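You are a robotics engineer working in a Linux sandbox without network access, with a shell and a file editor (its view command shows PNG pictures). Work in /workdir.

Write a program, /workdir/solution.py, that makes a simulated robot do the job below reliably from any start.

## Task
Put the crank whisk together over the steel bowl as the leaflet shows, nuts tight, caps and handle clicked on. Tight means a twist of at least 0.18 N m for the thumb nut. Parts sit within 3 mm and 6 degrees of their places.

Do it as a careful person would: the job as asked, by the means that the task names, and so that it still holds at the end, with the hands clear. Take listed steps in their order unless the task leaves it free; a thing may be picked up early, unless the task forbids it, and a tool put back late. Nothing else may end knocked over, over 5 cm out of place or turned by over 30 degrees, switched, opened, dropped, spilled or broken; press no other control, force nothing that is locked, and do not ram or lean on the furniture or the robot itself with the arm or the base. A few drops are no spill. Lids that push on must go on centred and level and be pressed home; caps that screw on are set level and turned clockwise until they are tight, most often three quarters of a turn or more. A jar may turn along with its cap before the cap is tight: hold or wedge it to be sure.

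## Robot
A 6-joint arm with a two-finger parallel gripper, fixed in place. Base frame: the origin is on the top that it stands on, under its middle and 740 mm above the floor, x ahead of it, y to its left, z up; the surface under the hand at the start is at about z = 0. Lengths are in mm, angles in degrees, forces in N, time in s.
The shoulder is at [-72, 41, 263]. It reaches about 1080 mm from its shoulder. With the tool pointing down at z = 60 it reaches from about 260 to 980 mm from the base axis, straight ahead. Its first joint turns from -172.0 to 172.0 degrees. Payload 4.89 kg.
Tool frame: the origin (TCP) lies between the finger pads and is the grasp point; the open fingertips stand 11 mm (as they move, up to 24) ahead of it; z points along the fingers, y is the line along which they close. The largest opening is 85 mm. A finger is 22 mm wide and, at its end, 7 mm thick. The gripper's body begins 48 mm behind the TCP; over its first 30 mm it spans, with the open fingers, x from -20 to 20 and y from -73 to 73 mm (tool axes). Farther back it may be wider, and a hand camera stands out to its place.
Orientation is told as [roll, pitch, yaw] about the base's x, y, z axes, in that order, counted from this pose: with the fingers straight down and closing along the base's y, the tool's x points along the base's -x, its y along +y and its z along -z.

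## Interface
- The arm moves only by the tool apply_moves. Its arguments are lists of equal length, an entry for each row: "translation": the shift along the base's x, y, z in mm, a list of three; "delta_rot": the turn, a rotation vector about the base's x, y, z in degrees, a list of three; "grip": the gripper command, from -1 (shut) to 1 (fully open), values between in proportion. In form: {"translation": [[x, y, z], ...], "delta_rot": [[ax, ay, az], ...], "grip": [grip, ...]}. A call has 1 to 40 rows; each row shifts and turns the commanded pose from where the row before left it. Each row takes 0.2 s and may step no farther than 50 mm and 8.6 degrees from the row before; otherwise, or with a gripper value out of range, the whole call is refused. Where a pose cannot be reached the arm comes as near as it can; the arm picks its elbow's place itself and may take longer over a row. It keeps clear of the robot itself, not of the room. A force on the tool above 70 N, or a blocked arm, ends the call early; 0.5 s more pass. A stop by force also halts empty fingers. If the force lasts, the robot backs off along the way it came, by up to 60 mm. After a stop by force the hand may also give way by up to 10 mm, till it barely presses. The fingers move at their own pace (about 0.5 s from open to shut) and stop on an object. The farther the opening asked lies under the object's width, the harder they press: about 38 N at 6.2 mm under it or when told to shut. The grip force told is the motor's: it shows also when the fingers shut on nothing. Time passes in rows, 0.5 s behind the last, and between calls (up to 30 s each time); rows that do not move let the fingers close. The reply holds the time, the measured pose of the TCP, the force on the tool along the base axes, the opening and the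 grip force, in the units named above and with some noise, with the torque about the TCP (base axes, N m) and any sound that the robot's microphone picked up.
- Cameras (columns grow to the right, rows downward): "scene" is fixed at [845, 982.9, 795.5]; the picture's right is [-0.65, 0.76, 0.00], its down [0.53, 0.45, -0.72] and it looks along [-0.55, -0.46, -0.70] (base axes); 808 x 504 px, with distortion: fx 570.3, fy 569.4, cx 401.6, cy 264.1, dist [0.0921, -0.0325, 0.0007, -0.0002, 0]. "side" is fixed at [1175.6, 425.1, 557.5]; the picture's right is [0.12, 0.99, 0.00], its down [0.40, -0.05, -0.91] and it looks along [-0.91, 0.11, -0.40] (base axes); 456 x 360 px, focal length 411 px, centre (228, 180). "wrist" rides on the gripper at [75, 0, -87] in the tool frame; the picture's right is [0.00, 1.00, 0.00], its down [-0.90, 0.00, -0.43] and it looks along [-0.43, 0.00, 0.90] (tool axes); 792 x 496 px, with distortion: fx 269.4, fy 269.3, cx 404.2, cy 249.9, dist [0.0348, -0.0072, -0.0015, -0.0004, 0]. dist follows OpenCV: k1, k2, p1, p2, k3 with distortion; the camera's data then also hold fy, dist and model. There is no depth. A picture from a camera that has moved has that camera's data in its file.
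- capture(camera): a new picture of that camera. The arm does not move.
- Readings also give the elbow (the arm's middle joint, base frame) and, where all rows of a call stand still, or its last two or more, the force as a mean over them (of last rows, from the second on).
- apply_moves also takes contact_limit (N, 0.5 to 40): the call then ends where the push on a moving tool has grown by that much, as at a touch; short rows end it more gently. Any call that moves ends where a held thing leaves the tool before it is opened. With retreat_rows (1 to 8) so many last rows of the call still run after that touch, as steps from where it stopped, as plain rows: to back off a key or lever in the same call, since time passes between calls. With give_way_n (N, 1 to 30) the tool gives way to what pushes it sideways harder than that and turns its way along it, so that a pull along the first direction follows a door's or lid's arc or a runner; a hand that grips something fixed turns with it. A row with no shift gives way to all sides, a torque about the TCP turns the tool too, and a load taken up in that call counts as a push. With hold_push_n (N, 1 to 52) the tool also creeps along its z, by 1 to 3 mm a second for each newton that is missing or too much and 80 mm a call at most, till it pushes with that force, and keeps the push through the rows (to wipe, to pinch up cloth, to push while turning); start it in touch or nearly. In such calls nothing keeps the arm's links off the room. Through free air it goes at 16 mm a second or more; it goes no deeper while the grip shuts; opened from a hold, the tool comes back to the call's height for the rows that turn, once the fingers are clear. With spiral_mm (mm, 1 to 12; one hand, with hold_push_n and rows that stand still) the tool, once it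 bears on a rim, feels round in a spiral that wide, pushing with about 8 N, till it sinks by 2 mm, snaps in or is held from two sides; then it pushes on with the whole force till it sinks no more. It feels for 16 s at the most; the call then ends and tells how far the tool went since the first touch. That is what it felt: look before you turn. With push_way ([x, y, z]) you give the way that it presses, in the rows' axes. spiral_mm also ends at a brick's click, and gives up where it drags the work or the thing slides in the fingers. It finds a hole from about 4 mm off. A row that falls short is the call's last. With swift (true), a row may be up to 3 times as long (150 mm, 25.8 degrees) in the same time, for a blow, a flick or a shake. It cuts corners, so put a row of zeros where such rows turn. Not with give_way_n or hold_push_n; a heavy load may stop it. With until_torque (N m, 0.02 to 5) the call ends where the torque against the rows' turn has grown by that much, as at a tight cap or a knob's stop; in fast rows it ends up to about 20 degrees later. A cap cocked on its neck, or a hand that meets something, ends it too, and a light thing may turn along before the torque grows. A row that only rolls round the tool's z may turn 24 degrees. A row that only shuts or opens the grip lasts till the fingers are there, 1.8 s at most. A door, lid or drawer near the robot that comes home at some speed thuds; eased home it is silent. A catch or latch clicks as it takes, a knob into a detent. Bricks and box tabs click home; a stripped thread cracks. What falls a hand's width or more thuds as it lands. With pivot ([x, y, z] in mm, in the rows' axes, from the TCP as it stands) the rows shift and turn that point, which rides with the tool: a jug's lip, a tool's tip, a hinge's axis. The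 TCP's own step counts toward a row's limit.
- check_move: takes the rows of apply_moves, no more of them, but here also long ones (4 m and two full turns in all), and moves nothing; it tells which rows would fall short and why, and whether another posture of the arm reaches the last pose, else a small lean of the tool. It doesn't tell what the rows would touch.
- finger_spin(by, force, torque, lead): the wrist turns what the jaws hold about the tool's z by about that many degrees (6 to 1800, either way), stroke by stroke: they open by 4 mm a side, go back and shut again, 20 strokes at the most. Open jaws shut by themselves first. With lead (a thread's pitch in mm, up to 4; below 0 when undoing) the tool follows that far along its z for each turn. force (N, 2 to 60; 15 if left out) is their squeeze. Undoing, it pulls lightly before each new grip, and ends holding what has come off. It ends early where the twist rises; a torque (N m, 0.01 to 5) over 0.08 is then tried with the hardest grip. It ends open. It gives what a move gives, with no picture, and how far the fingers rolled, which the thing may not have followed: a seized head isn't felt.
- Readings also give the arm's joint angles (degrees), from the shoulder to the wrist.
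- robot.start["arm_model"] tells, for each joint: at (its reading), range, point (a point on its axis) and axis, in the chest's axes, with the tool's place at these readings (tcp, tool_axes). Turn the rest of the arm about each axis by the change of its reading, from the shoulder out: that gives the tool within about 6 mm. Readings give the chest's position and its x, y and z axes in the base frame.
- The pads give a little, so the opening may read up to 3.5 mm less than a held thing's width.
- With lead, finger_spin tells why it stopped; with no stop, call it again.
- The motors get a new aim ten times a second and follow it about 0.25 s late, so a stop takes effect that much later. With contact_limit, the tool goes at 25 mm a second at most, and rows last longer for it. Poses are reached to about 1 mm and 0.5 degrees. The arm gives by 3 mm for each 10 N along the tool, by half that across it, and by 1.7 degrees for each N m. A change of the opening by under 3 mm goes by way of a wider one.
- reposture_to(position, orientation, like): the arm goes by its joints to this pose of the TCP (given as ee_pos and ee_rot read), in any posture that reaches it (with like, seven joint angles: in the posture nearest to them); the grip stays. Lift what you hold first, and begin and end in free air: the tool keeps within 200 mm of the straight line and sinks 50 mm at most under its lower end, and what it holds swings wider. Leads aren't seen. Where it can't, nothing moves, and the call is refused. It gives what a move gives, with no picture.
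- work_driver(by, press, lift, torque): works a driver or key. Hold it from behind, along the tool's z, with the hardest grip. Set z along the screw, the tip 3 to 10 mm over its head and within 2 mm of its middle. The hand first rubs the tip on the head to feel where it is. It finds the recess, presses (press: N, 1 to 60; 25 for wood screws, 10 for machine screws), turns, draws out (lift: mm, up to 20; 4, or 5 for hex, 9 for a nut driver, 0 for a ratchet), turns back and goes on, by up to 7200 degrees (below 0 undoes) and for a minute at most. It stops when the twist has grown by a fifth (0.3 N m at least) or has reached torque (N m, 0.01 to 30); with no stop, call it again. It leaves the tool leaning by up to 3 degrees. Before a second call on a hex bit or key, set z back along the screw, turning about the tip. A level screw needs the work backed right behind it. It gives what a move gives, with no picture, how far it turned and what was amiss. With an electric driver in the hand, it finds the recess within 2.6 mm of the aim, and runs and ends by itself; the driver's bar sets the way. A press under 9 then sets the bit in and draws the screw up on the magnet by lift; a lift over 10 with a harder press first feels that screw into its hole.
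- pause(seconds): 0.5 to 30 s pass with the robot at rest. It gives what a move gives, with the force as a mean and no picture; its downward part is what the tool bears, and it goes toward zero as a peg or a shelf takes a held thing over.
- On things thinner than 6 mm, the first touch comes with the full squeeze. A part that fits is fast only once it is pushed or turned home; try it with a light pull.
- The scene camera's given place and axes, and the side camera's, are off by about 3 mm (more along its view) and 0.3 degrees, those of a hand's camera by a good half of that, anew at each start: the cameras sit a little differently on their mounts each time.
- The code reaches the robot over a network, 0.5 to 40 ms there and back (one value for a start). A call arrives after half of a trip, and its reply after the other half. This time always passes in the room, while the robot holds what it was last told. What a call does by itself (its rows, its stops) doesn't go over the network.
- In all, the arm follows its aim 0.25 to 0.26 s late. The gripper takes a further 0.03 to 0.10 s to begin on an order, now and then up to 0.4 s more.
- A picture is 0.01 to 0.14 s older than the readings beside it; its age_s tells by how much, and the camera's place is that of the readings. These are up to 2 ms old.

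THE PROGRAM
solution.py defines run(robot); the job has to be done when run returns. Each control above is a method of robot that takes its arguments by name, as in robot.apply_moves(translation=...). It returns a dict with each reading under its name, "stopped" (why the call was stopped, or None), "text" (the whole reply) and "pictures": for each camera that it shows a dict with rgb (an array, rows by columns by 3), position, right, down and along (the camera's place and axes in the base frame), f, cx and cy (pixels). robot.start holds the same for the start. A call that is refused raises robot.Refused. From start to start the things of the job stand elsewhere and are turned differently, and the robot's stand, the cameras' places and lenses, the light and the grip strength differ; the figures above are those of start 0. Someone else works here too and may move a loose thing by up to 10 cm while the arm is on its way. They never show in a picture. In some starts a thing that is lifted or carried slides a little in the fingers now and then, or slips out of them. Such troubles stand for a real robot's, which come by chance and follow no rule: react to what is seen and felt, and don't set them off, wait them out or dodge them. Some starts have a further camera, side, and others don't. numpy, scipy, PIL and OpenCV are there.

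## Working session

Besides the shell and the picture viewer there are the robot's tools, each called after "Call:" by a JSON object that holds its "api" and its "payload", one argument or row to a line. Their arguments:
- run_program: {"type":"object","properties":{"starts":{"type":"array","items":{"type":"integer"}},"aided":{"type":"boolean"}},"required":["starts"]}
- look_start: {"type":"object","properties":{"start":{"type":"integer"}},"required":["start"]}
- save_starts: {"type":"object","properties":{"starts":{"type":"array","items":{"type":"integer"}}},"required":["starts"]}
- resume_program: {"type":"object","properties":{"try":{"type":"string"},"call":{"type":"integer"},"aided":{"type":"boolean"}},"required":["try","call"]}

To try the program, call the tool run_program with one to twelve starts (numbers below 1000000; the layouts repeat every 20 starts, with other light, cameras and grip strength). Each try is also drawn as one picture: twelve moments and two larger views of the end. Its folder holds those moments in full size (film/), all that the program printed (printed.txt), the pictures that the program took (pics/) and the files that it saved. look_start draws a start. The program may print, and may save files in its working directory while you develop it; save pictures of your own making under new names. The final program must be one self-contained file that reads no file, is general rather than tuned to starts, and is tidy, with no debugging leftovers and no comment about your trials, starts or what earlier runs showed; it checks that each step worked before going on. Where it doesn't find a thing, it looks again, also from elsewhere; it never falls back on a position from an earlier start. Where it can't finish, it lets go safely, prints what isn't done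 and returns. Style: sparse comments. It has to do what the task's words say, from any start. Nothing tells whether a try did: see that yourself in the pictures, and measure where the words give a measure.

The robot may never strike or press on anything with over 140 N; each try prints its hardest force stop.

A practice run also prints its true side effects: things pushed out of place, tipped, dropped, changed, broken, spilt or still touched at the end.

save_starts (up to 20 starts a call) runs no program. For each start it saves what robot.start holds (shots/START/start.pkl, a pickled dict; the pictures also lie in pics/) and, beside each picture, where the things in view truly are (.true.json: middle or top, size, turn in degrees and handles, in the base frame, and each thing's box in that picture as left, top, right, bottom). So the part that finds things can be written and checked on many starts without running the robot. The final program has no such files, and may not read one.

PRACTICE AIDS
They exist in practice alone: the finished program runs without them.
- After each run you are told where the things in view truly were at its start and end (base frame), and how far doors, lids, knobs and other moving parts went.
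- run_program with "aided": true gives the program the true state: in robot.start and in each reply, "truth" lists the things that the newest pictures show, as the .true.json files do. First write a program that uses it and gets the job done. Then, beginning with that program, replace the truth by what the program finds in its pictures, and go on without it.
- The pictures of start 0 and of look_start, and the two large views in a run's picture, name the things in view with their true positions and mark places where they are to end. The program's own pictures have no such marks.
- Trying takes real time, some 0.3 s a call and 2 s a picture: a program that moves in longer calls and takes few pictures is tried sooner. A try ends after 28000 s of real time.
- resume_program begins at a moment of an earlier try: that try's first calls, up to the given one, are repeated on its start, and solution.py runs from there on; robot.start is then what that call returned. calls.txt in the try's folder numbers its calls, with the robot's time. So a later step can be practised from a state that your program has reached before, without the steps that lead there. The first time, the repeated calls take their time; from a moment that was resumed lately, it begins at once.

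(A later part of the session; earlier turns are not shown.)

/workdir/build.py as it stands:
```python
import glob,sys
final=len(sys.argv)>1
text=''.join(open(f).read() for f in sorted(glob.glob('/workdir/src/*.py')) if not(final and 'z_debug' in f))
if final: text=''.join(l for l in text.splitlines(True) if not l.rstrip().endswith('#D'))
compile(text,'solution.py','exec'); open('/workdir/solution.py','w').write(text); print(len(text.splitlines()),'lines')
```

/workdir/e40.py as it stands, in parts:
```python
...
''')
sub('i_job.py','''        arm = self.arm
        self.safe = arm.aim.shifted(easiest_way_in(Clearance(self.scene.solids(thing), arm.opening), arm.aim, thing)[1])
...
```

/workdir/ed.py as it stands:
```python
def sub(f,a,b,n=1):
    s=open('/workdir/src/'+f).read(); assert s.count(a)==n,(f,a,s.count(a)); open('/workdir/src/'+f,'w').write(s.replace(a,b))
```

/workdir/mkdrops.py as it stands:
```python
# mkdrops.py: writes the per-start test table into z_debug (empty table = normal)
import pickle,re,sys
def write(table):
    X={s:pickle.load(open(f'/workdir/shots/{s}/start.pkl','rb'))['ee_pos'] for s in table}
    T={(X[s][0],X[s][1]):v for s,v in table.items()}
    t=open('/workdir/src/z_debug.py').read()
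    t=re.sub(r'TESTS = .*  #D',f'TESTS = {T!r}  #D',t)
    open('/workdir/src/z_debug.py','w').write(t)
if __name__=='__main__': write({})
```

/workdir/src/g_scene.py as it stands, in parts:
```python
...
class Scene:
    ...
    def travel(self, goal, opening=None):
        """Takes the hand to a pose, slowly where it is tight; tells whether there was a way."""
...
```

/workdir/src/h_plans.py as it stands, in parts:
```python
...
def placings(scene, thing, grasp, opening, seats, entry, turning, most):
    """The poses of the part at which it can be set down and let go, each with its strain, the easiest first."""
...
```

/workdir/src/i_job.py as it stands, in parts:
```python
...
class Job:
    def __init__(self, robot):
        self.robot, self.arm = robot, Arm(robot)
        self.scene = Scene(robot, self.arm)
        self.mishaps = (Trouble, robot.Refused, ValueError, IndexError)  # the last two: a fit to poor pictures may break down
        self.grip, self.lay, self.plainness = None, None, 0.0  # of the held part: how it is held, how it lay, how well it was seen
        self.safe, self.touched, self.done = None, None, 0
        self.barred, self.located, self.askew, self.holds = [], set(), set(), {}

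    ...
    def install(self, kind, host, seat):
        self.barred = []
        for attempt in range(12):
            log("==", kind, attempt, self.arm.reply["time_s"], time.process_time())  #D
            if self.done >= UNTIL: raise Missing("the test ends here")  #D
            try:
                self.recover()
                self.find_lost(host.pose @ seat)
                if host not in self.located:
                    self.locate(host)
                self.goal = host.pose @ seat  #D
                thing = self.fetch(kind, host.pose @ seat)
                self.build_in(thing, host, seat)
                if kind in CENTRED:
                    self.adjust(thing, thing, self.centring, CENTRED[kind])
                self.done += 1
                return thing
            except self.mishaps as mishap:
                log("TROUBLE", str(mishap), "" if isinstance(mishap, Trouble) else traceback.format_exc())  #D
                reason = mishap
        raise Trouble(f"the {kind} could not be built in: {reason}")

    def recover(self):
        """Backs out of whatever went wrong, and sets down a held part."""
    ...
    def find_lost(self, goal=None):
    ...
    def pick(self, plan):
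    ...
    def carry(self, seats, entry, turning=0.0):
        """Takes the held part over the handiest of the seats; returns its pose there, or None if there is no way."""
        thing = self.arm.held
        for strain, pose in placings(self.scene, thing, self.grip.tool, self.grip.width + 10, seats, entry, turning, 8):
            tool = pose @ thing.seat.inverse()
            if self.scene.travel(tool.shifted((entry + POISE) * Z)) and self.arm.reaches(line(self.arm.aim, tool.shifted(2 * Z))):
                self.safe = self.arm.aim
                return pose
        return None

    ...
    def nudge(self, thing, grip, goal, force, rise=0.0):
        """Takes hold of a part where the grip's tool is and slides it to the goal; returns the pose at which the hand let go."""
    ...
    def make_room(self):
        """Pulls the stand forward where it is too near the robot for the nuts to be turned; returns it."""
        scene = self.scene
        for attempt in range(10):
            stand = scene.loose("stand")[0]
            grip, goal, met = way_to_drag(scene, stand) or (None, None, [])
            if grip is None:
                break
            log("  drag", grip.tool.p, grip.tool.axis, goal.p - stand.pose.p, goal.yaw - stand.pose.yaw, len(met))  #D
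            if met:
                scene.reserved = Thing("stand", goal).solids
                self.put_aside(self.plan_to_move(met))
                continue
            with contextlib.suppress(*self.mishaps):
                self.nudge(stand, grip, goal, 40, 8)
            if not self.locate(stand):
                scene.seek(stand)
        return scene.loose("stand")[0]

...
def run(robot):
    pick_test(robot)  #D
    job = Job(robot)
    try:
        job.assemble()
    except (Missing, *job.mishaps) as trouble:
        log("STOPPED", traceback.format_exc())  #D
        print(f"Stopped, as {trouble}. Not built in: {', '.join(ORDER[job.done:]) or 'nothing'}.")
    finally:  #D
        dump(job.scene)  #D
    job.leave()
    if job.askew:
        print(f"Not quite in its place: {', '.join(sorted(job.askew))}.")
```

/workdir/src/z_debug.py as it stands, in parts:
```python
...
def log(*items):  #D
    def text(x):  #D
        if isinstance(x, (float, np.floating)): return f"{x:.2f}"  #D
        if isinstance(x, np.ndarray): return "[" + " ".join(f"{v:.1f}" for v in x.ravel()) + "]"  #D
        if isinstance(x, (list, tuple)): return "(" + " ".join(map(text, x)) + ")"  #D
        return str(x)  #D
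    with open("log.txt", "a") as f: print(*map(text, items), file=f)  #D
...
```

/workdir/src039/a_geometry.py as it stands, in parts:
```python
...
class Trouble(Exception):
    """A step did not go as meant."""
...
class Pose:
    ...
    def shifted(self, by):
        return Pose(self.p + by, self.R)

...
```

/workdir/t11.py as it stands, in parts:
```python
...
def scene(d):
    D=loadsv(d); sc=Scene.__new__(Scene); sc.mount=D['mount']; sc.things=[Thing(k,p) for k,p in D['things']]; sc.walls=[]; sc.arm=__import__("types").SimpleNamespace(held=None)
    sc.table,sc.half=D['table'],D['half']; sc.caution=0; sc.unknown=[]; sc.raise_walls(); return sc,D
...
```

```bash
cd /workdir && python3 - <<'EOF'
from ed import sub
sub('i_job.py','''            try:
                self.recover()
                self.find_lost(host.pose @ seat)''','''            with self.trying(kind):
                self.recover()
                self.find_lost(host.pose @ seat)''')
sub('i_job.py','''            except self.mishaps as mishap:
                log("TROUBLE", str(mishap), "" if isinstance(mishap, Trouble) else traceback.format_exc())  #D
                reason = mishap
        raise Trouble(f"the {kind} could not be built in: {reason}")
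''','''        raise Trouble(f"the {kind} could not be built in")

    @contextlib.contextmanager
    def trying(self, what):
        """Notes a mishap instead of letting it end the job."""
        try:
            yield
        except self.mishaps as mishap:
            log("TROUBLE", str(mishap), "" if isinstance(mishap, Trouble) else traceback.format_exc())  #D
            self.setbacks.append(f"{what}: {mishap}")
''')
sub('i_job.py','self.safe, self.touched, self.done = None, None, 0','self.safe, self.touched, self.done, self.setbacks = None, None, 0, []')
sub('i_job.py','''            with contextlib.suppress(*self.mishaps):
                self.nudge(stand,''','''            with self.trying("stand"):
                self.nudge(stand,''')
sub('i_job.py','''                    with contextlib.suppress(*self.mishaps):
                        self.nudge(rack, grip, goal, 20, 3)
                    with contextlib.suppress(*self.mishaps):''','''                    with self.trying("rack"):
                        self.nudge(rack, grip, goal, 20, 3)
                    with self.trying("rack"):''')
sub('i_job.py','''        with contextlib.suppress(*self.mishaps):
            if plan is not None:
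                self.pick(plan)
        with contextlib.suppress(*self.mishaps):''','''        with self.trying("clearing"):
            if plan is not None:
                self.pick(plan)
        with self.trying("clearing"):''')
sub('i_job.py','''            with contextlib.suppress(*self.mishaps):
                tool = self.nudge''','''            with self.trying(thing.kind):
                tool = self.nudge''')
sub('i_job.py','''            try:
                self.recover()
                any(self.scene.travel(self.arm.aim.shifted(rise * Z)) for rise in (90, 45))
                return
            except self.mishaps:
                continue
''','''            with self.trying("leaving"):
                self.recover()
                any(self.scene.travel(self.arm.aim.shifted(rise * Z)) for rise in (90, 45))
                return
''')
sub('i_job.py','''    if job.askew:
''','''    if job.setbacks:
        print(f"Setbacks on the way: {'; '.join(job.setbacks)}.")
    if job.askew:
''')
sub('i_job.py','for strain, pose in placings(self.scene','for _, pose in placings(self.scene')
import mkdrops
mkdrops.write({7:([("edge",0,0)],99),17:([("edge",0,0)],99),3:([("edge",0,0),("whisk",60,60)],99),18:([("whisk",20,50),("whisk",100,70)],99)})
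EOF
grep -n "suppress" src/*.py; python3 build.py && python3 lint.py
```

```text
src/i_job.py:287:        with contextlib.suppress(Trouble):
2482 lines
longest 146
```

Call:
{"api": "run_program", "payload": {
  "starts": [142,162,147,157,140,146,156,141,158,143],
  "aided": true
}}

```text
start 142: the program ran to its end; ended at 1326 s after 740 calls; force stops 0; side effects: none; picture: runs/042_start142/film.png
truly, at the start (base frame, mm): whisk stand middle [383.0, -97.0, 79.0], turned 58.0 degrees; bowl ring middle [213.0, 101.0, 6.0], turned -71.0 degrees; footed steel bowl middle [381.0, 300.0, 52.0], turned 44.0 degrees; gear bridge middle [592.0, 49.0, 37.0], turned -43.0 degrees; spacer middle [648.0, -159.0, 20.0], turned -173.0 degrees; wire whisk middle [597.0, -169.0, 22.0], turned 148.0 degrees; small gear middle [944.0, -116.0, 9.0], turned 112.0 degrees; spacer middle [667.0, -432.0, 20.0], turned -135.0 degrees; wire whisk middle [850.0, -284.0, 26.0], turned 9.0 degrees; small gear middle [750.0, -463.0, 9.0], turned 92.0 degrees; crank gear middle [656.0, -264.0, 32.0], turned -14.0 degrees; sugar funnel middle [865.0, -236.0, 116.0], turned -40.0 degrees; thumb nut middle [675.0, -516.0, 8.0], turned -35.0 degrees; spindle cap middle [701.0, -399.0, 7.0], turned 125.0 degrees; thumb nut middle [921.0, -403.0, 8.0], turned -130.0 degrees; spindle cap middle [415.0, -418.0, 7.0], turned -74.0 degrees
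truly, at the end (base frame, mm): whisk stand middle [382.0, -96.0, 79.0], turned 58.0 degrees; bowl ring middle [382.0, -95.0, 24.0], turned -130.0 degrees; footed steel bowl middle [383.0, -96.0, 70.0], turned -54.0 degrees; gear bridge middle [405.0, -112.0, 169.0], turned -122.0 degrees; spacer middle [451.0, 12.0, 113.0], turned -129.0 degrees; wire whisk middle [405.0, -62.0, 111.0], turned -46.0 degrees; small gear middle [360.0, -133.0, 158.0], turned 15.0 degrees; spacer middle [313.0, -204.0, 113.0], turned 98.0 degrees; wire whisk middle [360.0, -133.0, 111.0], turned 72.0 degrees; small gear middle [405.0, -62.0, 158.0], turned -177.0 degrees; crank gear middle [374.0, -110.0, 181.0], turned -121.0 degrees; sugar funnel middle [436.0, -131.0, 148.0], turned -47.0 degrees; thumb nut middle [313.0, -204.0, 153.0], turned -69.0 degrees; spindle cap middle [360.0, -133.0, 175.0], turned 128.0 degrees; thumb nut middle [451.0, 12.0, 153.0], turned 179.0 degrees; spindle cap middle [405.0, -62.0, 175.0], turned 28.0 degrees
Setbacks on the way: bowl: the bowl slipped out of the fingers; nut: the nut slipped out of the fingers; whisk: it is not where it was.

start 162: the program ran to its end; ended at 1285 s after 735 calls; force stops 0; side effects: none; picture: runs/042_start162/film.png
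truly, at the start (base frame, mm): whisk stand middle [383.0, -97.0, 79.0], turned 58.0 degrees; bowl ring middle [213.0, 101.0, 6.0], turned -71.0 degrees; footed steel bowl middle [381.0, 300.0, 52.0], turned 44.0 degrees; gear bridge middle [592.0, 49.0, 37.0], turned -43.0 degrees; spacer middle [648.0, -159.0, 20.0], turned -173.0 degrees; wire whisk middle [597.0, -169.0, 22.0], turned 148.0 degrees; small gear middle [944.0, -116.0, 9.0], turned 112.0 degrees; spacer middle [667.0, -432.0, 20.0], turned -135.0 degrees; wire whisk middle [850.0, -284.0, 26.0], turned 9.0 degrees; small gear middle [750.0, -463.0, 9.0], turned 92.0 degrees; crank gear middle [656.0, -264.0, 32.0], turned -14.0 degrees; sugar funnel middle [865.0, -236.0, 116.0], turned -40.0 degrees; thumb nut middle [675.0, -516.0, 8.0], turned -35.0 degrees; spindle cap middle [701.0, -399.0, 7.0], turned 125.0 degrees; thumb nut middle [921.0, -403.0, 8.0], turned -130.0 degrees; spindle cap middle [415.0, -418.0, 7.0], turned -74.0 degrees
truly, at the end (base frame, mm): whisk stand middle [382.0, -96.0, 79.0], turned 58.0 degrees; bowl ring middle [382.0, -96.0, 24.0], turned -131.0 degrees; footed steel bowl middle [382.0, -96.0, 70.0], turned -62.0 degrees; gear bridge middle [406.0, -112.0, 169.0], turned -122.0 degrees; spacer middle [450.0, 12.0, 113.0], turned -130.0 degrees; wire whisk middle [406.0, -62.0, 111.0], turned -45.0 degrees; small gear middle [361.0, -133.0, 158.0], turned 18.0 degrees; spacer middle [314.0, -205.0, 113.0], turned 99.0 degrees; wire whisk middle [361.0, -133.0, 111.0], turned 29.0 degrees; small gear middle [406.0, -62.0, 158.0], turned 24.0 degrees; crank gear middle [375.0, -110.0, 181.0], turned -122.0 degrees; sugar funnel middle [437.0, -131.0, 148.0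], turned -48.0 degrees; thumb nut middle [314.0, -205.0, 153.0], turned -76.0 degrees; spindle cap middle [361.0, -133.0, 175.0], turned 127.0 degrees; thumb nut middle [450.0, 12.0, 153.0], turned -156.0 degrees; spindle cap middle [406.0, -62.0, 175.0], turned -111.0 degrees
Setbacks on the way: ring: the grasp missed; ring: the ring sits askew.

start 147: the program ran to its end; ended at 1282 s after 705 calls; force stops 0; side effects: none; picture: runs/042_start147/film.png
truly, at the start (base frame, mm): whisk stand middle [475.0, -142.0, 79.0], turned -45.0 degrees; bowl ring middle [221.0, -21.0, 6.0], turned -70.0 degrees; footed steel bowl middle [334.0, 196.0, 52.0], turned -44.0 degrees; gear bridge middle [579.0, -11.0, 37.0], turned -51.0 degrees; spacer middle [830.0, -159.0, 20.0], turned 58.0 degrees; wire whisk middle [982.0, -312.0, 22.0], turned 41.0 degrees; small gear middle [556.0, -602.0, 9.0], turned -154.0 degrees; spacer middle [782.0, -504.0, 20.0], turned 29.0 degrees; wire whisk middle [906.0, -243.0, 25.0], turned 160.0 degrees; small gear middle [554.0, -397.0, 9.0], turned 113.0 degrees; crank gear middle [705.0, -274.0, 32.0], turned -45.0 degrees; sugar funnel middle [859.0, -302.0, 116.0], turned -46.0 degrees; thumb nut middle [698.0, -435.0, 8.0], turned -171.0 degrees; spindle cap middle [672.0, -626.0, 7.0], turned 71.0 degrees; thumb nut middle [472.0, -306.0, 8.0], turned 31.0 degrees; spindle cap middle [799.0, -364.0, 7.0], turned 179.0 degrees
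truly, at the end (base frame, mm): whisk stand middle [475.0, -142.0, 79.0], turned -45.0 degrees; bowl ring middle [474.0, -142.0, 24.0], turned -110.0 degrees; footed steel bowl middle [475.0, -142.0, 70.0], turned -86.0 degrees; gear bridge middle [495.0, -123.0, 169.0], turned -45.0 degrees; spacer middle [384.0, -52.0, 113.0], turned -21.0 degrees; wire whisk middle [505.0, -173.0, 111.0], turned 156.0 degrees; small gear middle [444.0, -113.0, 158.0], turned -158.0 degrees; spacer middle [565.0, -233.0, 113.0], turned 36.0 degrees; wire whisk middle [444.0, -113.0, 111.0], turned 142.0 degrees; small gear middle [505.0, -173.0, 158.0], turned 147.0 degrees; crank gear middle [486.0, -153.0, 181.0], turned -45.0 degrees; sugar funnel middle [521.0, -98.0, 148.0], turned 22.0 degrees; thumb nut middle [566.0, -233.0, 153.0], turned 176.0 degrees; spindle cap middle [444.0, -113.0, 175.0], turned 91.0 degrees; thumb nut middle [384.0, -52.0, 153.0], turned -77.0 degrees; spindle cap middle [505.0, -173.0, 175.0], turned 89.0 degrees

start 157: the program ran to its end; ended at 1251 s after 734 calls; force stops 0; side effects: none; picture: runs/042_start157/film.png
truly, at the start (base frame, mm): whisk stand middle [429.0, 236.0, 79.0], turned 1.0 degrees; bowl ring middle [159.0, 190.0, 6.0], turned -16.0 degrees; footed steel bowl middle [91.0, 396.0, 52.0], turned -8.0 degrees; gear bridge middle [435.0, 424.0, 37.0], turned 0.0 degrees; spacer middle [631.0, -9.0, 20.0], turned -95.0 degrees; wire whisk middle [811.0, 341.0, 26.0], turned 133.0 degrees; small gear middle [828.0, -58.0, 9.0], turned -98.0 degrees; spacer middle [932.0, 367.0, 20.0], turned 124.0 degrees; wire whisk middle [684.0, -63.0, 23.0], turned 123.0 degrees; small gear middle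 [665.0, 147.0, 9.0], turned 103.0 degrees; crank gear middle [830.0, 151.0, 32.0], turned -134.0 degrees; sugar funnel middle [824.0, 411.0, 116.0], turned 0.0 degrees; thumb nut middle [745.0, 214.0, 8.0], turned 156.0 degrees; spindle cap middle [699.0, -3.0, 7.0], turned 103.0 degrees; thumb nut middle [680.0, 294.0, 8.0], turned 106.0 degrees; spindle cap middle [844.0, 320.0, 7.0], turned -180.0 degrees
truly, at the end (base frame, mm): whisk stand middle [428.0, 235.0, 79.0], turned 1.0 degrees; bowl ring middle [429.0, 236.0, 24.0], turned -78.0 degrees; footed steel bowl middle [428.0, 235.0, 70.0], turned -58.0 degrees; gear bridge middle [428.0, 263.0, 170.0], turned 1.0 degrees; spacer middle [301.0, 234.0, 113.0], turned -35.0 degrees; wire whisk middle [471.0, 236.0, 111.0], turned -128.0 degrees; small gear middle [471.0, 236.0, 158.0], turned -81.0 degrees; spacer middle [556.0, 238.0, 113.0], turned -135.0 degrees; wire whisk middle [387.0, 234.0, 111.0], turned 167.0 degrees; small gear middle [387.0, 234.0, 158.0], turned 95.0 degrees; crank gear middle [443.0, 236.0, 181.0], turned 1.0 degrees; sugar funnel middle [428.0, 299.0, 149.0], turned 62.0 degrees; thumb nut middle [300.0, 234.0, 153.0], turned 130.0 degrees; spindle cap middle [387.0, 234.0, 175.0], turned 173.0 degrees; thumb nut middle [556.0, 237.0, 153.0], turned 31.0 degrees; spindle cap middle [471.0, 236.0, 175.0], turned 101.0 degrees
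Setbacks on the way: whisk: it is not where it was.

start 140: the program ran to its end; ended at 1203 s after 662 calls; force stops 0; side effects: none; picture: runs/042_start140/film.png
truly, at the start (base frame, mm): whisk stand middle [121.0, 401.0, 79.0], turned 154.0 degrees; bowl ring middle [-64.0, 214.0, 6.0], turned 73.0 degrees; footed steel bowl middle [-244.0, 371.0, 52.0], turned 45.0 degrees; gear bridge middle [-39.0, 614.0, 37.0], turned -137.0 degrees; spacer middle [373.0, 611.0, 20.0], turned -81.0 degrees; wire whisk middle [290.0, 931.0, 64.0], turned 105.0 degrees; small gear middle [468.0, 806.0, 9.0], turned -117.0 degrees; spacer middle [229.0, 706.0, 20.0], turned -165.0 degrees; wire whisk middle [279.0, 566.0, 22.0], turned -30.0 degrees; small gear middle [225.0, 968.0, 9.0], turned 141.0 degrees; crank gear middle [123.0, 908.0, 32.0], turned 35.0 degrees; sugar funnel middle [233.0, 877.0, 116.0], turned 45.0 degrees; thumb nut middle [427.0, 398.0, 8.0], turned 140.0 degrees; spindle cap middle [267.0, 761.0, 7.0], turned -104.0 degrees; thumb nut middle [198.0, 609.0, 8.0], turned 144.0 degrees; spindle cap middle [272.0, 629.0, 7.0], turned 9.0 degrees
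truly, at the end (base frame, mm): whisk stand middle [120.0, 400.0, 79.0], turned 154.0 degrees; bowl ring middle [120.0, 398.0, 24.0], turned 93.0 degrees; footed steel bowl middle [120.0, 399.0, 70.0], turned -54.0 degrees; gear bridge middle [132.0, 424.0, 169.0], turned -26.0 degrees; spacer middle [234.0, 342.0, 113.0], turned -106.0 degrees; wire whisk middle [158.0, 381.0, 111.0], turned -143.0 degrees; small gear middle [82.0, 418.0, 158.0], turned -29.0 degrees; spacer middle [6.0, 457.0, 113.0], turned -146.0 degrees; wire whisk middle [82.0, 418.0, 111.0], turned -85.0 degrees; small gear middle [158.0, 381.0, 158.0], turned -131.0 degrees; crank gear middle [133.0, 392.0, 181.0], turned -26.0 degrees; sugar funnel middle [149.0, 457.0, 148.0], turned 24.0 degrees; thumb nut middle [235.0, 343.0, 153.0], turned 136.0 degrees; spindle cap middle [158.0, 381.0, 175.0], turned 115.0 degrees; thumb nut middle [5.0, 457.0, 153.0], turned 175.0 degrees; spindle cap middle [82.0, 418.0, 175.0], turned 87.0 degrees
Setbacks on the way: bowl: the grasp missed.

start 146: the program ran to its end; ended at 1199 s after 644 calls; force stops 0; side effects: none; picture: runs/042_start146/film.png
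truly, at the start (base frame, mm): whisk stand middle [462.0, -146.0, 79.0], turned -39.0 degrees; bowl ring middle [205.0, -40.0, 6.0], turned -55.0 degrees; footed steel bowl middle [358.0, 185.0, 52.0], turned -47.0 degrees; gear bridge middle [570.0, 0.0, 37.0], turned -42.0 degrees; spacer middle [441.0, -447.0, 20.0], turned -13.0 degrees; wire whisk middle [623.0, -479.0, 22.0], turned -45.0 degrees; small gear middle [687.0, -333.0, 9.0], turned -29.0 degrees; spacer middle [869.0, -487.0, 20.0], turned -32.0 degrees; wire whisk middle [780.0, -172.0, 64.0], turned -43.0 degrees; small gear middle [759.0, -359.0, 9.0], turned -2.0 degrees; crank gear middle [646.0, -278.0, 32.0], turned -122.0 degrees; sugar funnel middle [874.0, -286.0, 116.0], turned -30.0 degrees; thumb nut middle [767.0, -609.0, 8.0], turned -154.0 degrees; spindle cap middle [511.0, -365.0, 7.0], turned -96.0 degrees; thumb nut middle [476.0, -406.0, 8.0], turned 123.0 degrees; spindle cap middle [768.0, -440.0, 7.0], turned -113.0 degrees
truly, at the end (base frame, mm): whisk stand middle [462.0, -146.0, 79.0], turned -39.0 degrees; bowl ring middle [462.0, -146.0, 24.0], turned -56.0 degrees; footed steel bowl middle [463.0, -145.0, 70.0], turned -92.0 degrees; gear bridge middle [480.0, -125.0, 169.0], turned -39.0 degrees; spacer middle [562.0, -227.0, 113.0], turned 73.0 degrees; wire whisk middle [430.0, -120.0, 111.0], turned 21.0 degrees; small gear middle [430.0, -120.0, 158.0], turned -52.0 degrees; spacer middle [364.0, -65.0, 113.0], turned 93.0 degrees; wire whisk middle [494.0, -173.0, 111.0], turned -168.0 degrees; small gear middle [494.0, -173.0, 158.0], turned -97.0 degrees; crank gear middle [474.0, -155.0, 181.0], turned -38.0 degrees; sugar funnel middle [503.0, -98.0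, 148.0], turned 35.0 degrees; thumb nut middle [363.0, -65.0, 153.0], turned -22.0 degrees; spindle cap middle [494.0, -173.0, 175.0], turned -91.0 degrees; thumb nut middle [561.0, -227.0, 153.0], turned 180.0 degrees; spindle cap middle [430.0, -120.0, 175.0], turned -108.0 degrees

start 156: the program ran to its end; ended at 1287 s after 694 calls; force stops 0; side effects: none; picture: runs/042_start156/film.png
truly, at the start (base frame, mm): whisk stand middle [3.0, 405.0, 79.0], turned 46.0 degrees; bowl ring middle [-175.0, 185.0, 6.0], turned 15.0 degrees; footed steel bowl middle [-432.0, 329.0, 52.0], turned -36.0 degrees; gear bridge middle [-140.0, 478.0, 37.0], turned 48.0 degrees; spacer middle [418.0, 521.0, 20.0], turned 138.0 degrees; wire whisk middle [98.0, 656.0, 62.0], turned -160.0 degrees; small gear middle [226.0, 477.0, 9.0], turned -139.0 degrees; spacer middle [353.0, 509.0, 20.0], turned -35.0 degrees; wire whisk middle [307.0, 772.0, 22.0], turned 134.0 degrees; small gear middle [138.0, 931.0, 9.0], turned 81.0 degrees; crank gear middle [27.0, 855.0, 32.0], turned 139.0 degrees; sugar funnel middle [162.0, 806.0, 116.0], turned 45.0 degrees; thumb nut middle [270.0, 447.0, 8.0], turned -14.0 degrees; spindle cap middle [319.0, 600.0, 7.0], turned -173.0 degrees; thumb nut middle [171.0, 357.0, 8.0], turned 13.0 degrees; spindle cap middle [412.0, 657.0, 7.0], turned -80.0 degrees
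truly, at the end (base frame, mm): whisk stand middle [39.0, 456.0, 79.0], turned 58.0 degrees; bowl ring middle [39.0, 455.0, 24.0], turned -11.0 degrees; footed steel bowl middle [38.0, 455.0, 70.0], turned -92.0 degrees; gear bridge middle [16.0, 470.0, 169.0], turned 58.0 degrees; spacer middle [-28.0, 346.0, 113.0], turned 172.0 degrees; wire whisk middle [62.0, 491.0, 111.0], turned -53.0 degrees; small gear middle [18.0, 419.0, 158.0], turned -126.0 degrees; spacer middle [106.0, 564.0, 113.0], turned -10.0 degrees; wire whisk middle [18.0, 419.0, 111.0], turned -66.0 degrees; small gear middle [62.0, 491.0, 158.0], turned 74.0 degrees; crank gear middle [47.0, 468.0, 181.0], turned 58.0 degrees; sugar funnel middle [-15.0, 488.0, 148.0], turned 109.0 degrees; thumb nut middle [-28.0, 346.0, 153.0], turned 67.0 degrees; spindle cap middle [18.0, 419.0, 175.0], turned -149.0 degrees; thumb nut middle [106.0, 565.0, 153.0], turned -47.0 degrees; spindle cap middle [62.0, 491.0, 175.0], turned -67.0 degrees
Setbacks on the way: stand: the arm stopped on its way (stopped in row 6: the force on the tool changed by as much as was asked; the commanded pose now lies on the row's line, as far along as the tool got); whisk: it is not where it was.

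start 141: the program ran to its end; ended at 1494 s after 864 calls; force stops 0; side effects: none; picture: runs/042_start141/film.png
truly, at the start (base frame, mm): whisk stand middle [381.0, 290.0, 79.0], turned 4.0 degrees; bowl ring middle [129.0, 258.0, 6.0], turned -16.0 degrees; footed steel bowl middle [-3.0, 488.0, 52.0], turned -82.0 degrees; gear bridge middle [406.0, 442.0, 37.0], turned 0.0 degrees; spacer middle [650.0, 277.0, 20.0], turned 160.0 degrees; wire whisk middle [801.0, 324.0, 22.0], turned -142.0 degrees; small gear middle [839.0, 535.0, 9.0], turned -117.0 degrees; spacer middle [657.0, 331.0, 20.0], turned -90.0 degrees; wire whisk middle [798.0, 219.0, 22.0], turned -115.0 degrees; small gear middle [588.0, 288.0, 9.0], turned 159.0 degrees; crank gear middle [767.0, 193.0, 32.0], turned 47.0 degrees; sugar funnel middle [785.0, 455.0, 116.0], turned 0.0 degrees; thumb nut middle [715.0, 542.0, 8.0], turned 179.0 degrees; spindle cap middle [592.0, 197.0, 7.0], turned -68.0 degrees; thumb nut middle [610.0, 376.0, 8.0], turned -114.0 degrees; spindle cap middle [874.0, 329.0, 7.0], turned 29.0 degrees
truly, at the end (base frame, mm): whisk stand middle [381.0, 289.0, 79.0], turned 4.0 degrees; bowl ring middle [381.0, 288.0, 24.0], turned -5.0 degrees; footed steel bowl middle [380.0, 289.0, 70.0], turned -155.0 degrees; gear bridge middle [378.0, 317.0, 169.0], turned 4.0 degrees; spacer middle [253.0, 281.0, 113.0], turned -175.0 degrees; wire whisk middle [339.0, 287.0, 111.0], turned -135.0 degrees; small gear middle [423.0, 293.0, 158.0], turned 128.0 degrees; spacer middle [509.0, 298.0, 113.0], turned -167.0 degrees; wire whisk middle [423.0, 293.0, 111.0], turned -163.0 degrees; small gear middle [339.0, 287.0, 158.0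], turned 43.0 degrees; crank gear middle [395.0, 291.0, 181.0], turned 5.0 degrees; sugar funnel middle [376.0, 353.0, 148.0], turned 64.0 degrees; thumb nut middle [253.0, 281.0, 153.0], turned -78.0 degrees; spindle cap middle [339.0, 287.0, 175.0], turned -55.0 degrees; thumb nut middle [508.0, 297.0, 153.0], turned -38.0 degrees; spindle cap middle [423.0, 293.0, 175.0], turned 52.0 degrees
Setbacks on the way: bowl: the bowl sits askew; bowl: it does not go in; bowl: the grasp missed; cap: the grasp missed.

start 158: the program ran to its end; ended at 1357 s after 774 calls; force stops 0; side effects: none; picture: runs/042_start158/film.png
truly, at the start (base frame, mm): whisk stand middle [455.0, 60.0, 79.0], turned 70.0 degrees; bowl ring middle [163.0, 252.0, 6.0], turned 14.0 degrees; footed steel bowl middle [70.0, 500.0, 52.0], turned -32.0 degrees; gear bridge middle [412.0, 410.0, 37.0], turned 2.0 degrees; spacer middle [506.0, 286.0, 20.0], turned -18.0 degrees; wire whisk middle [863.0, 191.0, 22.0], turned -8.0 degrees; small gear middle [908.0, 164.0, 9.0], turned -126.0 degrees; spacer middle [962.0, 238.0, 20.0], turned -164.0 degrees; wire whisk middle [826.0, 233.0, 22.0], turned 176.0 degrees; small gear middle [660.0, 146.0, 9.0], turned -101.0 degrees; crank gear middle [731.0, 12.0, 32.0], turned -106.0 degrees; sugar funnel middle [854.0, 415.0, 116.0], turned 3.0 degrees; thumb nut middle [901.0, 253.0, 8.0], turned 150.0 degrees; spindle cap middle [776.0, 246.0, 7.0], turned 135.0 degrees; thumb nut middle [836.0, 78.0, 8.0], turned 8.0 degrees; spindle cap middle [549.0, 267.0, 7.0], turned 171.0 degrees
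truly, at the end (base frame, mm): whisk stand middle [452.0, 61.0, 79.0], turned 70.0 degrees; bowl ring middle [452.0, 61.0, 24.0], turned -36.0 degrees; footed steel bowl middle [452.0, 59.0, 70.0], turned -111.0 degrees; gear bridge middle [478.0, 52.0, 170.0], turned -110.0 degrees; spacer middle [409.0, -59.0, 113.0], turned -58.0 degrees; wire whisk middle [466.0, 101.0, 111.0], turned -69.0 degrees; small gear middle [466.0, 101.0, 158.0], turned -67.0 degrees; spacer middle [495.0, 181.0, 113.0], turned -131.0 degrees; wire whisk middle [438.0, 21.0, 111.0], turned 153.0 degrees; small gear middle [438.0, 21.0, 158.0], turned 20.0 degrees; crank gear middle [447.0, 47.0, 182.0], turned -109.0 degrees; sugar funnel middle [512.0, 40.0, 149.0], turned -37.0 degrees; thumb nut middle [496.0, 181.0, 153.0], turned 29.0 degrees; spindle cap middle [466.0, 101.0, 175.0], turned 174.0 degrees; thumb nut middle [409.0, -60.0, 153.0], turned -97.0 degrees; spindle cap middle [438.0, 21.0, 175.0], turned -69.0 degrees
Stopped, as the handle is not to be found. Not built in: handle, blue cap.
Setbacks on the way: nut: the nut slipped out of the fingers; handle: the handle slipped out of the fingers.

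start 143: the program ran to its end; ended at 1111 s after 587 calls; force stops 0; side effects: none; picture: runs/042_start143/film.png
truly, at the start (base frame, mm): whisk stand middle [470.0, -81.0, 79.0], turned -45.0 degrees; bowl ring middle [286.0, 112.0, 6.0], turned -33.0 degrees; footed steel bowl middle [344.0, 379.0, 52.0], turned -55.0 degrees; gear bridge middle [571.0, 82.0, 37.0], turned -46.0 degrees; spacer middle [649.0, -178.0, 20.0], turned -143.0 degrees; wire whisk middle [875.0, -319.0, 22.0], turned -57.0 degrees; small gear middle [710.0, -234.0, 9.0], turned -52.0 degrees; spacer middle [628.0, -324.0, 20.0], turned -20.0 degrees; wire whisk middle [786.0, -429.0, 22.0], turned 149.0 degrees; small gear middle [620.0, -230.0, 9.0], turned -170.0 degrees; crank gear middle [407.0, -435.0, 32.0], turned 178.0 degrees; sugar funnel middle [831.0, -244.0, 116.0], turned -51.0 degrees; thumb nut middle [337.0, -224.0, 8.0], turned 2.0 degrees; spindle cap middle [570.0, -38.0, 7.0], turned 130.0 degrees; thumb nut middle [664.0, -410.0, 8.0], turned -14.0 degrees; spindle cap middle [492.0, -258.0, 7.0], turned 13.0 degrees
truly, at the end (base frame, mm): whisk stand middle [470.0, -81.0, 79.0], turned -45.0 degrees; bowl ring middle [470.0, -82.0, 24.0], turned -24.0 degrees; footed steel bowl middle [469.0, -82.0, 70.0], turned -135.0 degrees; gear bridge middle [489.0, -63.0, 169.0], turned -45.0 degrees; spacer middle [379.0, 10.0, 113.0], turned 145.0 degrees; wire whisk middle [499.0, -112.0, 111.0], turned -147.0 degrees; small gear middle [499.0, -112.0, 158.0], turned 40.0 degrees; spacer middle [560.0, -172.0, 113.0], turned -12.0 degrees; wire whisk middle [440.0, -53.0, 111.0], turned 176.0 degrees; small gear middle [440.0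, -53.0, 158.0], turned 60.0 degrees; crank gear middle [480.0, -93.0, 181.0], turned -44.0 degrees; sugar funnel middle [514.0, -38.0, 148.0], turned 8.0 degrees; thumb nut middle [379.0, 9.0, 153.0], turned -56.0 degrees; spindle cap middle [499.0, -112.0, 175.0], turned 60.0 degrees; thumb nut middle [560.0, -172.0, 153.0], turned -41.0 degrees; spindle cap middle [440.0, -53.0, 175.0], turned -77.0 degrees
```

```bash
cd /workdir; python3 mkdrops.py; ls runs | tail -12; ls runs/042_start158; tail -40 runs/042_start158/log.txt; cat runs/042_start158/printed.txt | tail -20
```

```text
040_start128
040_start129
042_start140
042_start141
042_start142
042_start143
042_start146
042_start147
042_start156
042_start157
042_start158
042_start162
calls.txt
end.pkl
film
film.png
log.txt
p001.pkl
p002.pkl
p003.pkl
p004.pkl
p005.pkl
p006.pkl
p007.pkl
p008.pkl
p009.pkl
p010.pkl
p011.pkl
p012.pkl
p013.pkl
p014.pkl
p015.pkl
p016.pkl
p017.pkl
p018.pkl
p019.pkl
p020.pkl
p021.pkl
p022.pkl
p023.pkl
p024.pkl
p025.pkl
p026.pkl
p027.pkl
p028.pkl
p029.pkl
p030.pkl
p031.pkl
p032.pkl
p033.pkl
p034.pkl
p035.pkl
p036.pkl
p037.pkl
p038.pkl
p039.pkl
p040.pkl
p041.pkl
p042.pkl
p043.pkl
p044.pkl
p045.pkl
p046.pkl
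p047.pkl
p048.pkl
p049.pkl
p050.pkl
p051.pkl
p052.pkl
p053.pkl
p054.pkl
p055.pkl
p056.pkl
p057.pkl
p058.pkl
p059.pkl
p060.pkl
p061.pkl
p062.pkl
p063.pkl
p064.pkl
p065.pkl
p066.pkl
p067.pkl
p068.pkl
p069.pkl
p070.pkl
p071.pkl
p072.pkl
p073.pkl
p074.pkl
p075.pkl
p076.pkl
p077.pkl
p078.pkl
p079.pkl
p080.pkl
p081.pkl
p082.pkl
p083.pkl
p084.pkl
p085.pkl
p086.pkl
p087.pkl
p088.pkl
p089.pkl
p090.pkl
p091.pkl
p092.pkl
p093.pkl
p094.pkl
p095.pkl
p096.pkl
p097.pkl
p098.pkl
p099.pkl
p100.pkl
p101.pkl
p102.pkl
p103.pkl
p104.pkl
p105.pkl
p106.pkl
p107.pkl
p108.pkl
p109.pkl
p110.pkl
p111.pkl
p112.pkl
p113.pkl
p114.pkl
p115.pkl
p116.pkl
p117.pkl
p118.pkl
p119.pkl
p120.pkl
p121.pkl
p122.pkl
p123.pkl
p124.pkl
p125.pkl
p126.pkl
p127.pkl
p128.pkl
p129.pkl
p130.pkl
p131.pkl
p132.pkl
p133.pkl
p134.pkl
p135.pkl
p136.pkl
p137.pkl
p138.pkl
p139.pkl
p140.pkl
p141.pkl
p142.pkl
p143.pkl
p144.pkl
p145.pkl
p146.pkl
p147.pkl
p148.pkl
p149.pkl
p150.pkl
p151.pkl
p152.pkl
p153.pkl
p154.pkl
p155.pkl
p156.pkl
p157.pkl
p158.pkl
p159.pkl
p160.pkl
p161.pkl
p162.pkl
p163.pkl
p164.pkl
p165.pkl
p166.pkl
p167.pkl
p168.pkl
pics
printed.txt
replies.txt
solution.py
  gone ()
   pic 158
   pic 159
   pic 160
   pic 161
   pic 162
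   pic 163
   pic 164
   pic 165
  candidate handle [617.1 -111.0 0.0] 0.00 0.65 0.33
  candidate handle [619.7 -110.7 10.7] 85.00 0.38 0.29
  candidate handle [614.8 -110.0 10.7] 85.00 0.29 0.15
  candidate handle [617.1 -111.0 0.0] 0.00 0.65 0.33
  candidate handle [619.7 -110.7 10.7] 85.00 0.38 0.29
  candidate handle [614.8 -110.0 10.7] 85.00 0.29 0.15
   pic 166
   pic 167
   pic 168
  examine handle [594.1 -100.1 10.7] 85.00 0.21
   askew 88.08 [0.1 -0.8 2.3] 0.22
  candidate handle [399.1 529.8 38.0] 180.00 0.25 0.00
  candidate handle [399.1 529.8 38.0] 180.00 0.25 0.00
  candidate handle [399.1 529.8 38.0] 180.00 0.25 0.00
  candidate handle [399.1 529.8 38.0] 180.00 0.25 0.00
STOPPED Traceback (most recent call last):
  File "solution.py", line 2398, in run
    job.assemble()
    ~~~~~~~~~~~~^^
  File "solution.py", line 1918, in assemble
    handle = self.install("handle", crank, Pose([CRANK_ARM, 0, 45]))
  File "solution.py", line 1935, in install
    thing = self.fetch(kind, host.pose @ seat)
  File "solution.py", line 2035, in fetch
    plan, direct = self.next_move(self.scene.loose(kind), goal, moved)
                                  ~~~~~~~~~~~~~~~~^^^^^^
  File "solution.py", line 1532, in loose
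    raise Missing(f"the {kind} is not to be found")
<run_path>.Missing: the handle is not to be found

END 1352.70 80.24 247 MB
Stopped, as the handle is not to be found. Not built in: handle, blue cap.
Setbacks on the way: nut: the nut slipped out of the fingers; handle: the handle slipped out of the fingers.
```

View /workdir/runs/042_start158/film.png

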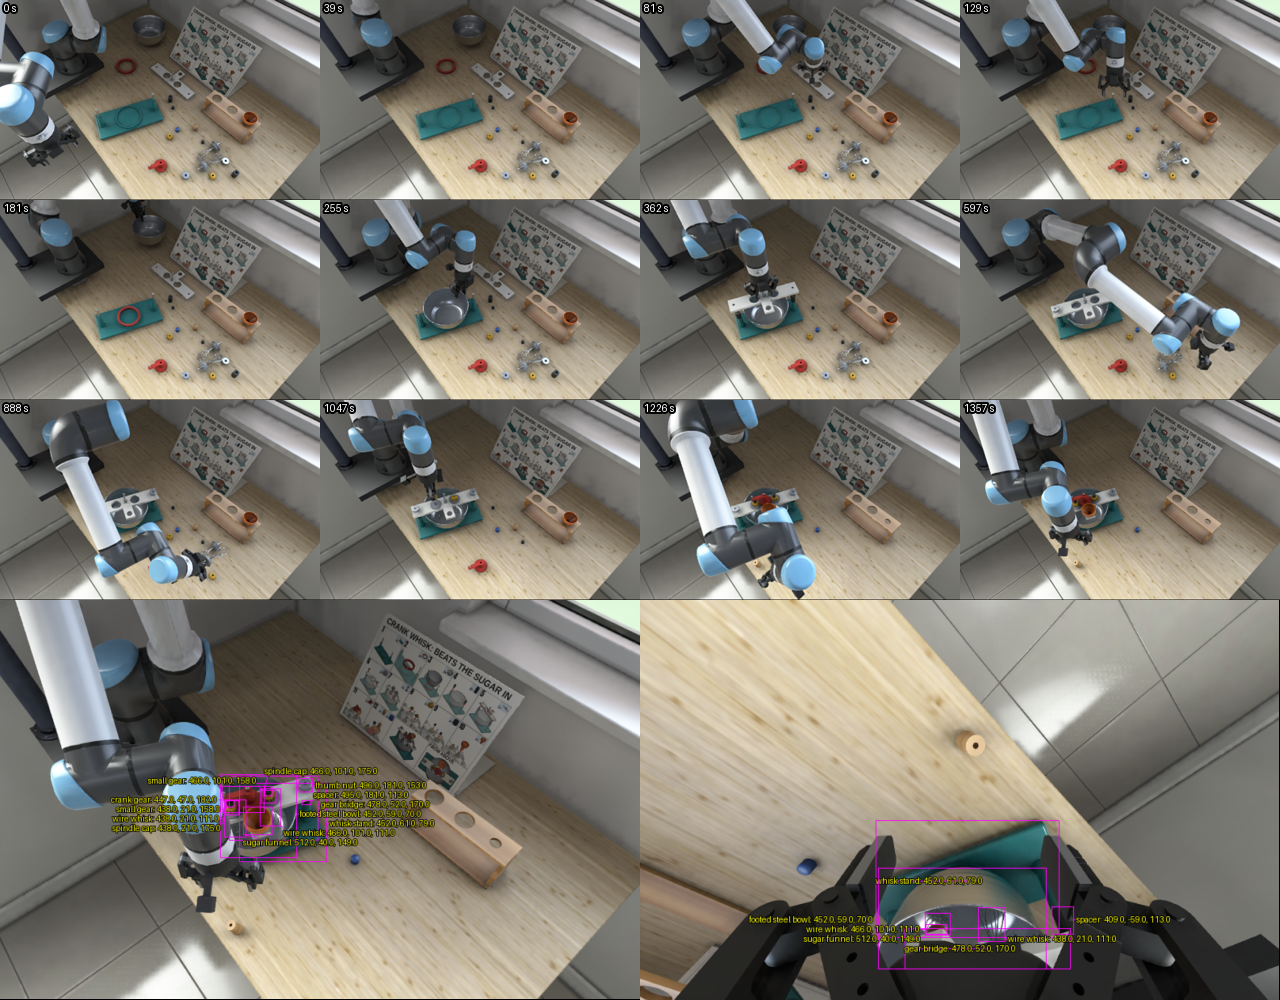

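```bash
cd /workdir; cp -r src src042; grep -n "handle" runs/042_start158/log.txt | head -60; tail -80 runs/042_start158/log.txt | head -45
```

```text
39:  candidate handle [706.3 267.7 0.0] 0.00 0.69 0.66
370:== handle 0 1193.10 54.59
375:  plan handle 0.00 0.00 22.50 40.50 1.22 ([0.0 0.0 40.0])
382:TROUBLE the handle slipped out of the fingers 
383:== handle 1 1218.30 56.99
388:  candidate handle [617.0 -110.6 0.0] 0.00 0.68 0.39
389:  candidate handle [614.1 -114.2 10.7] 85.00 0.36 0.31
390:  candidate handle [610.8 -118.0 10.7] 85.00 0.32 0.19
391:  candidate handle [617.0 -110.6 0.0] 0.00 0.68 0.39
392:  candidate handle [614.1 -114.2 10.7] 85.00 0.36 0.31
393:  candidate handle [610.8 -118.0 10.7] 85.00 0.32 0.19
397:  examine handle [609.7 -132.1 10.7] 85.00 0.21
399:  candidate handle [610.8 -125.3 10.7] 85.00 0.16 0.19
400:  candidate handle [608.0 -114.5 10.7] 85.00 0.13 0.20
401:  candidate handle [610.8 -125.3 10.7] 85.00 0.16 0.19
402:  candidate handle [608.0 -114.5 10.7] 85.00 0.13 0.20
416:  candidate handle [616.3 -111.7 0.0] 0.00 0.66 0.32
417:  candidate handle [619.3 -110.1 10.7] 85.00 0.40 0.28
418:  candidate handle [614.8 -110.0 10.7] 85.00 0.28 0.17
419:  candidate handle [616.3 -111.7 0.0] 0.00 0.66 0.32
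420:  candidate handle [619.3 -110.1 10.7] 85.00 0.40 0.28
421:  candidate handle [614.8 -110.0 10.7] 85.00 0.28 0.17
425:  examine handle [610.1 -132.3 10.7] 85.00 0.23
427:  candidate handle [405.1 525.0 10.7] 85.00 0.19 0.00
428:  candidate handle [463.9 -96.6 10.7] 85.00 0.17 0.19
429:  candidate handle [607.0 548.1 10.7] 85.00 0.17 0.00
430:  candidate handle [405.1 525.0 10.7] 85.00 0.19 0.00
431:  candidate handle [463.9 -96.6 10.7] 85.00 0.17 0.19
432:  candidate handle [607.0 548.1 10.7] 85.00 0.17 0.00
433:  candidate handle [405.1 525.0 10.7] 85.00 0.19 0.00
434:  candidate handle [463.9 -96.6 10.7] 85.00 0.17 0.19
435:  candidate handle [607.0 548.1 10.7] 85.00 0.17 0.00
436:  candidate handle [405.1 525.0 10.7] 85.00 0.19 0.00
437:  candidate handle [463.9 -96.6 10.7] 85.00 0.17 0.19
438:  candidate handle [607.0 548.1 10.7] 85.00 0.17 0.00
452:  candidate handle [617.1 -111.0 0.0] 0.00 0.65 0.33
453:  candidate handle [619.7 -110.7 10.7] 85.00 0.38 0.29
454:  candidate handle [614.8 -110.0 10.7] 85.00 0.29 0.15
455:  candidate handle [617.1 -111.0 0.0] 0.00 0.65 0.33
456:  candidate handle [619.7 -110.7 10.7] 85.00 0.38 0.29
457:  candidate handle [614.8 -110.0 10.7] 85.00 0.29 0.15
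461:  examine handle [594.1 -100.1 10.7] 85.00 0.21
463:  candidate handle [399.1 529.8 38.0] 180.00 0.25 0.00
464:  candidate handle [399.1 529.8 38.0] 180.00 0.25 0.00
465:  candidate handle [399.1 529.8 38.0] 180.00 0.25 0.00
466:  candidate handle [399.1 529.8 38.0] 180.00 0.25 0.00
472:    handle = self.install("handle", crank, Pose([CRANK_ARM, 0, 45]))
480:<run_path>.Missing: the handle is not to be found
   pic 139
   pic 140
   pic 141
   pic 142
  gone ()
   pic 143
   pic 144
   pic 145
   pic 146
   pic 147
   pic 148
   pic 149
   pic 150
  candidate handle [616.3 -111.7 0.0] 0.00 0.66 0.32
  candidate handle [619.3 -110.1 10.7] 85.00 0.40 0.28
  candidate handle [614.8 -110.0 10.7] 85.00 0.28 0.17
  candidate handle [616.3 -111.7 0.0] 0.00 0.66 0.32
  candidate handle [619.3 -110.1 10.7] 85.00 0.40 0.28
  candidate handle [614.8 -110.0 10.7] 85.00 0.28 0.17
   pic 151
   pic 152
   pic 153
  examine handle [610.1 -132.3 10.7] 85.00 0.23
   askew 83.91 [-0.0 0.2 0.0] 0.24
  candidate handle [405.1 525.0 10.7] 85.00 0.19 0.00
  candidate handle [463.9 -96.6 10.7] 85.00 0.17 0.19
  candidate handle [607.0 548.1 10.7] 85.00 0.17 0.00
  candidate handle [405.1 525.0 10.7] 85.00 0.19 0.00
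  candidate handle [463.9 -96.6 10.7] 85.00 0.17 0.19
  candidate handle [607.0 548.1 10.7] 85.00 0.17 0.00
  candidate handle [405.1 525.0 10.7] 85.00 0.19 0.00
  candidate handle [463.9 -96.6 10.7] 85.00 0.17 0.19
  candidate handle [607.0 548.1 10.7] 85.00 0.17 0.00
  candidate handle [405.1 525.0 10.7] 85.00 0.19 0.00
  candidate handle [463.9 -96.6 10.7] 85.00 0.17 0.19
  candidate handle [607.0 548.1 10.7] 85.00 0.17 0.00
   pic 154
   pic 155
   pic 156
   pic 157
  gone ()
   pic 158
   pic 159
   pic 160
   pic 161
```

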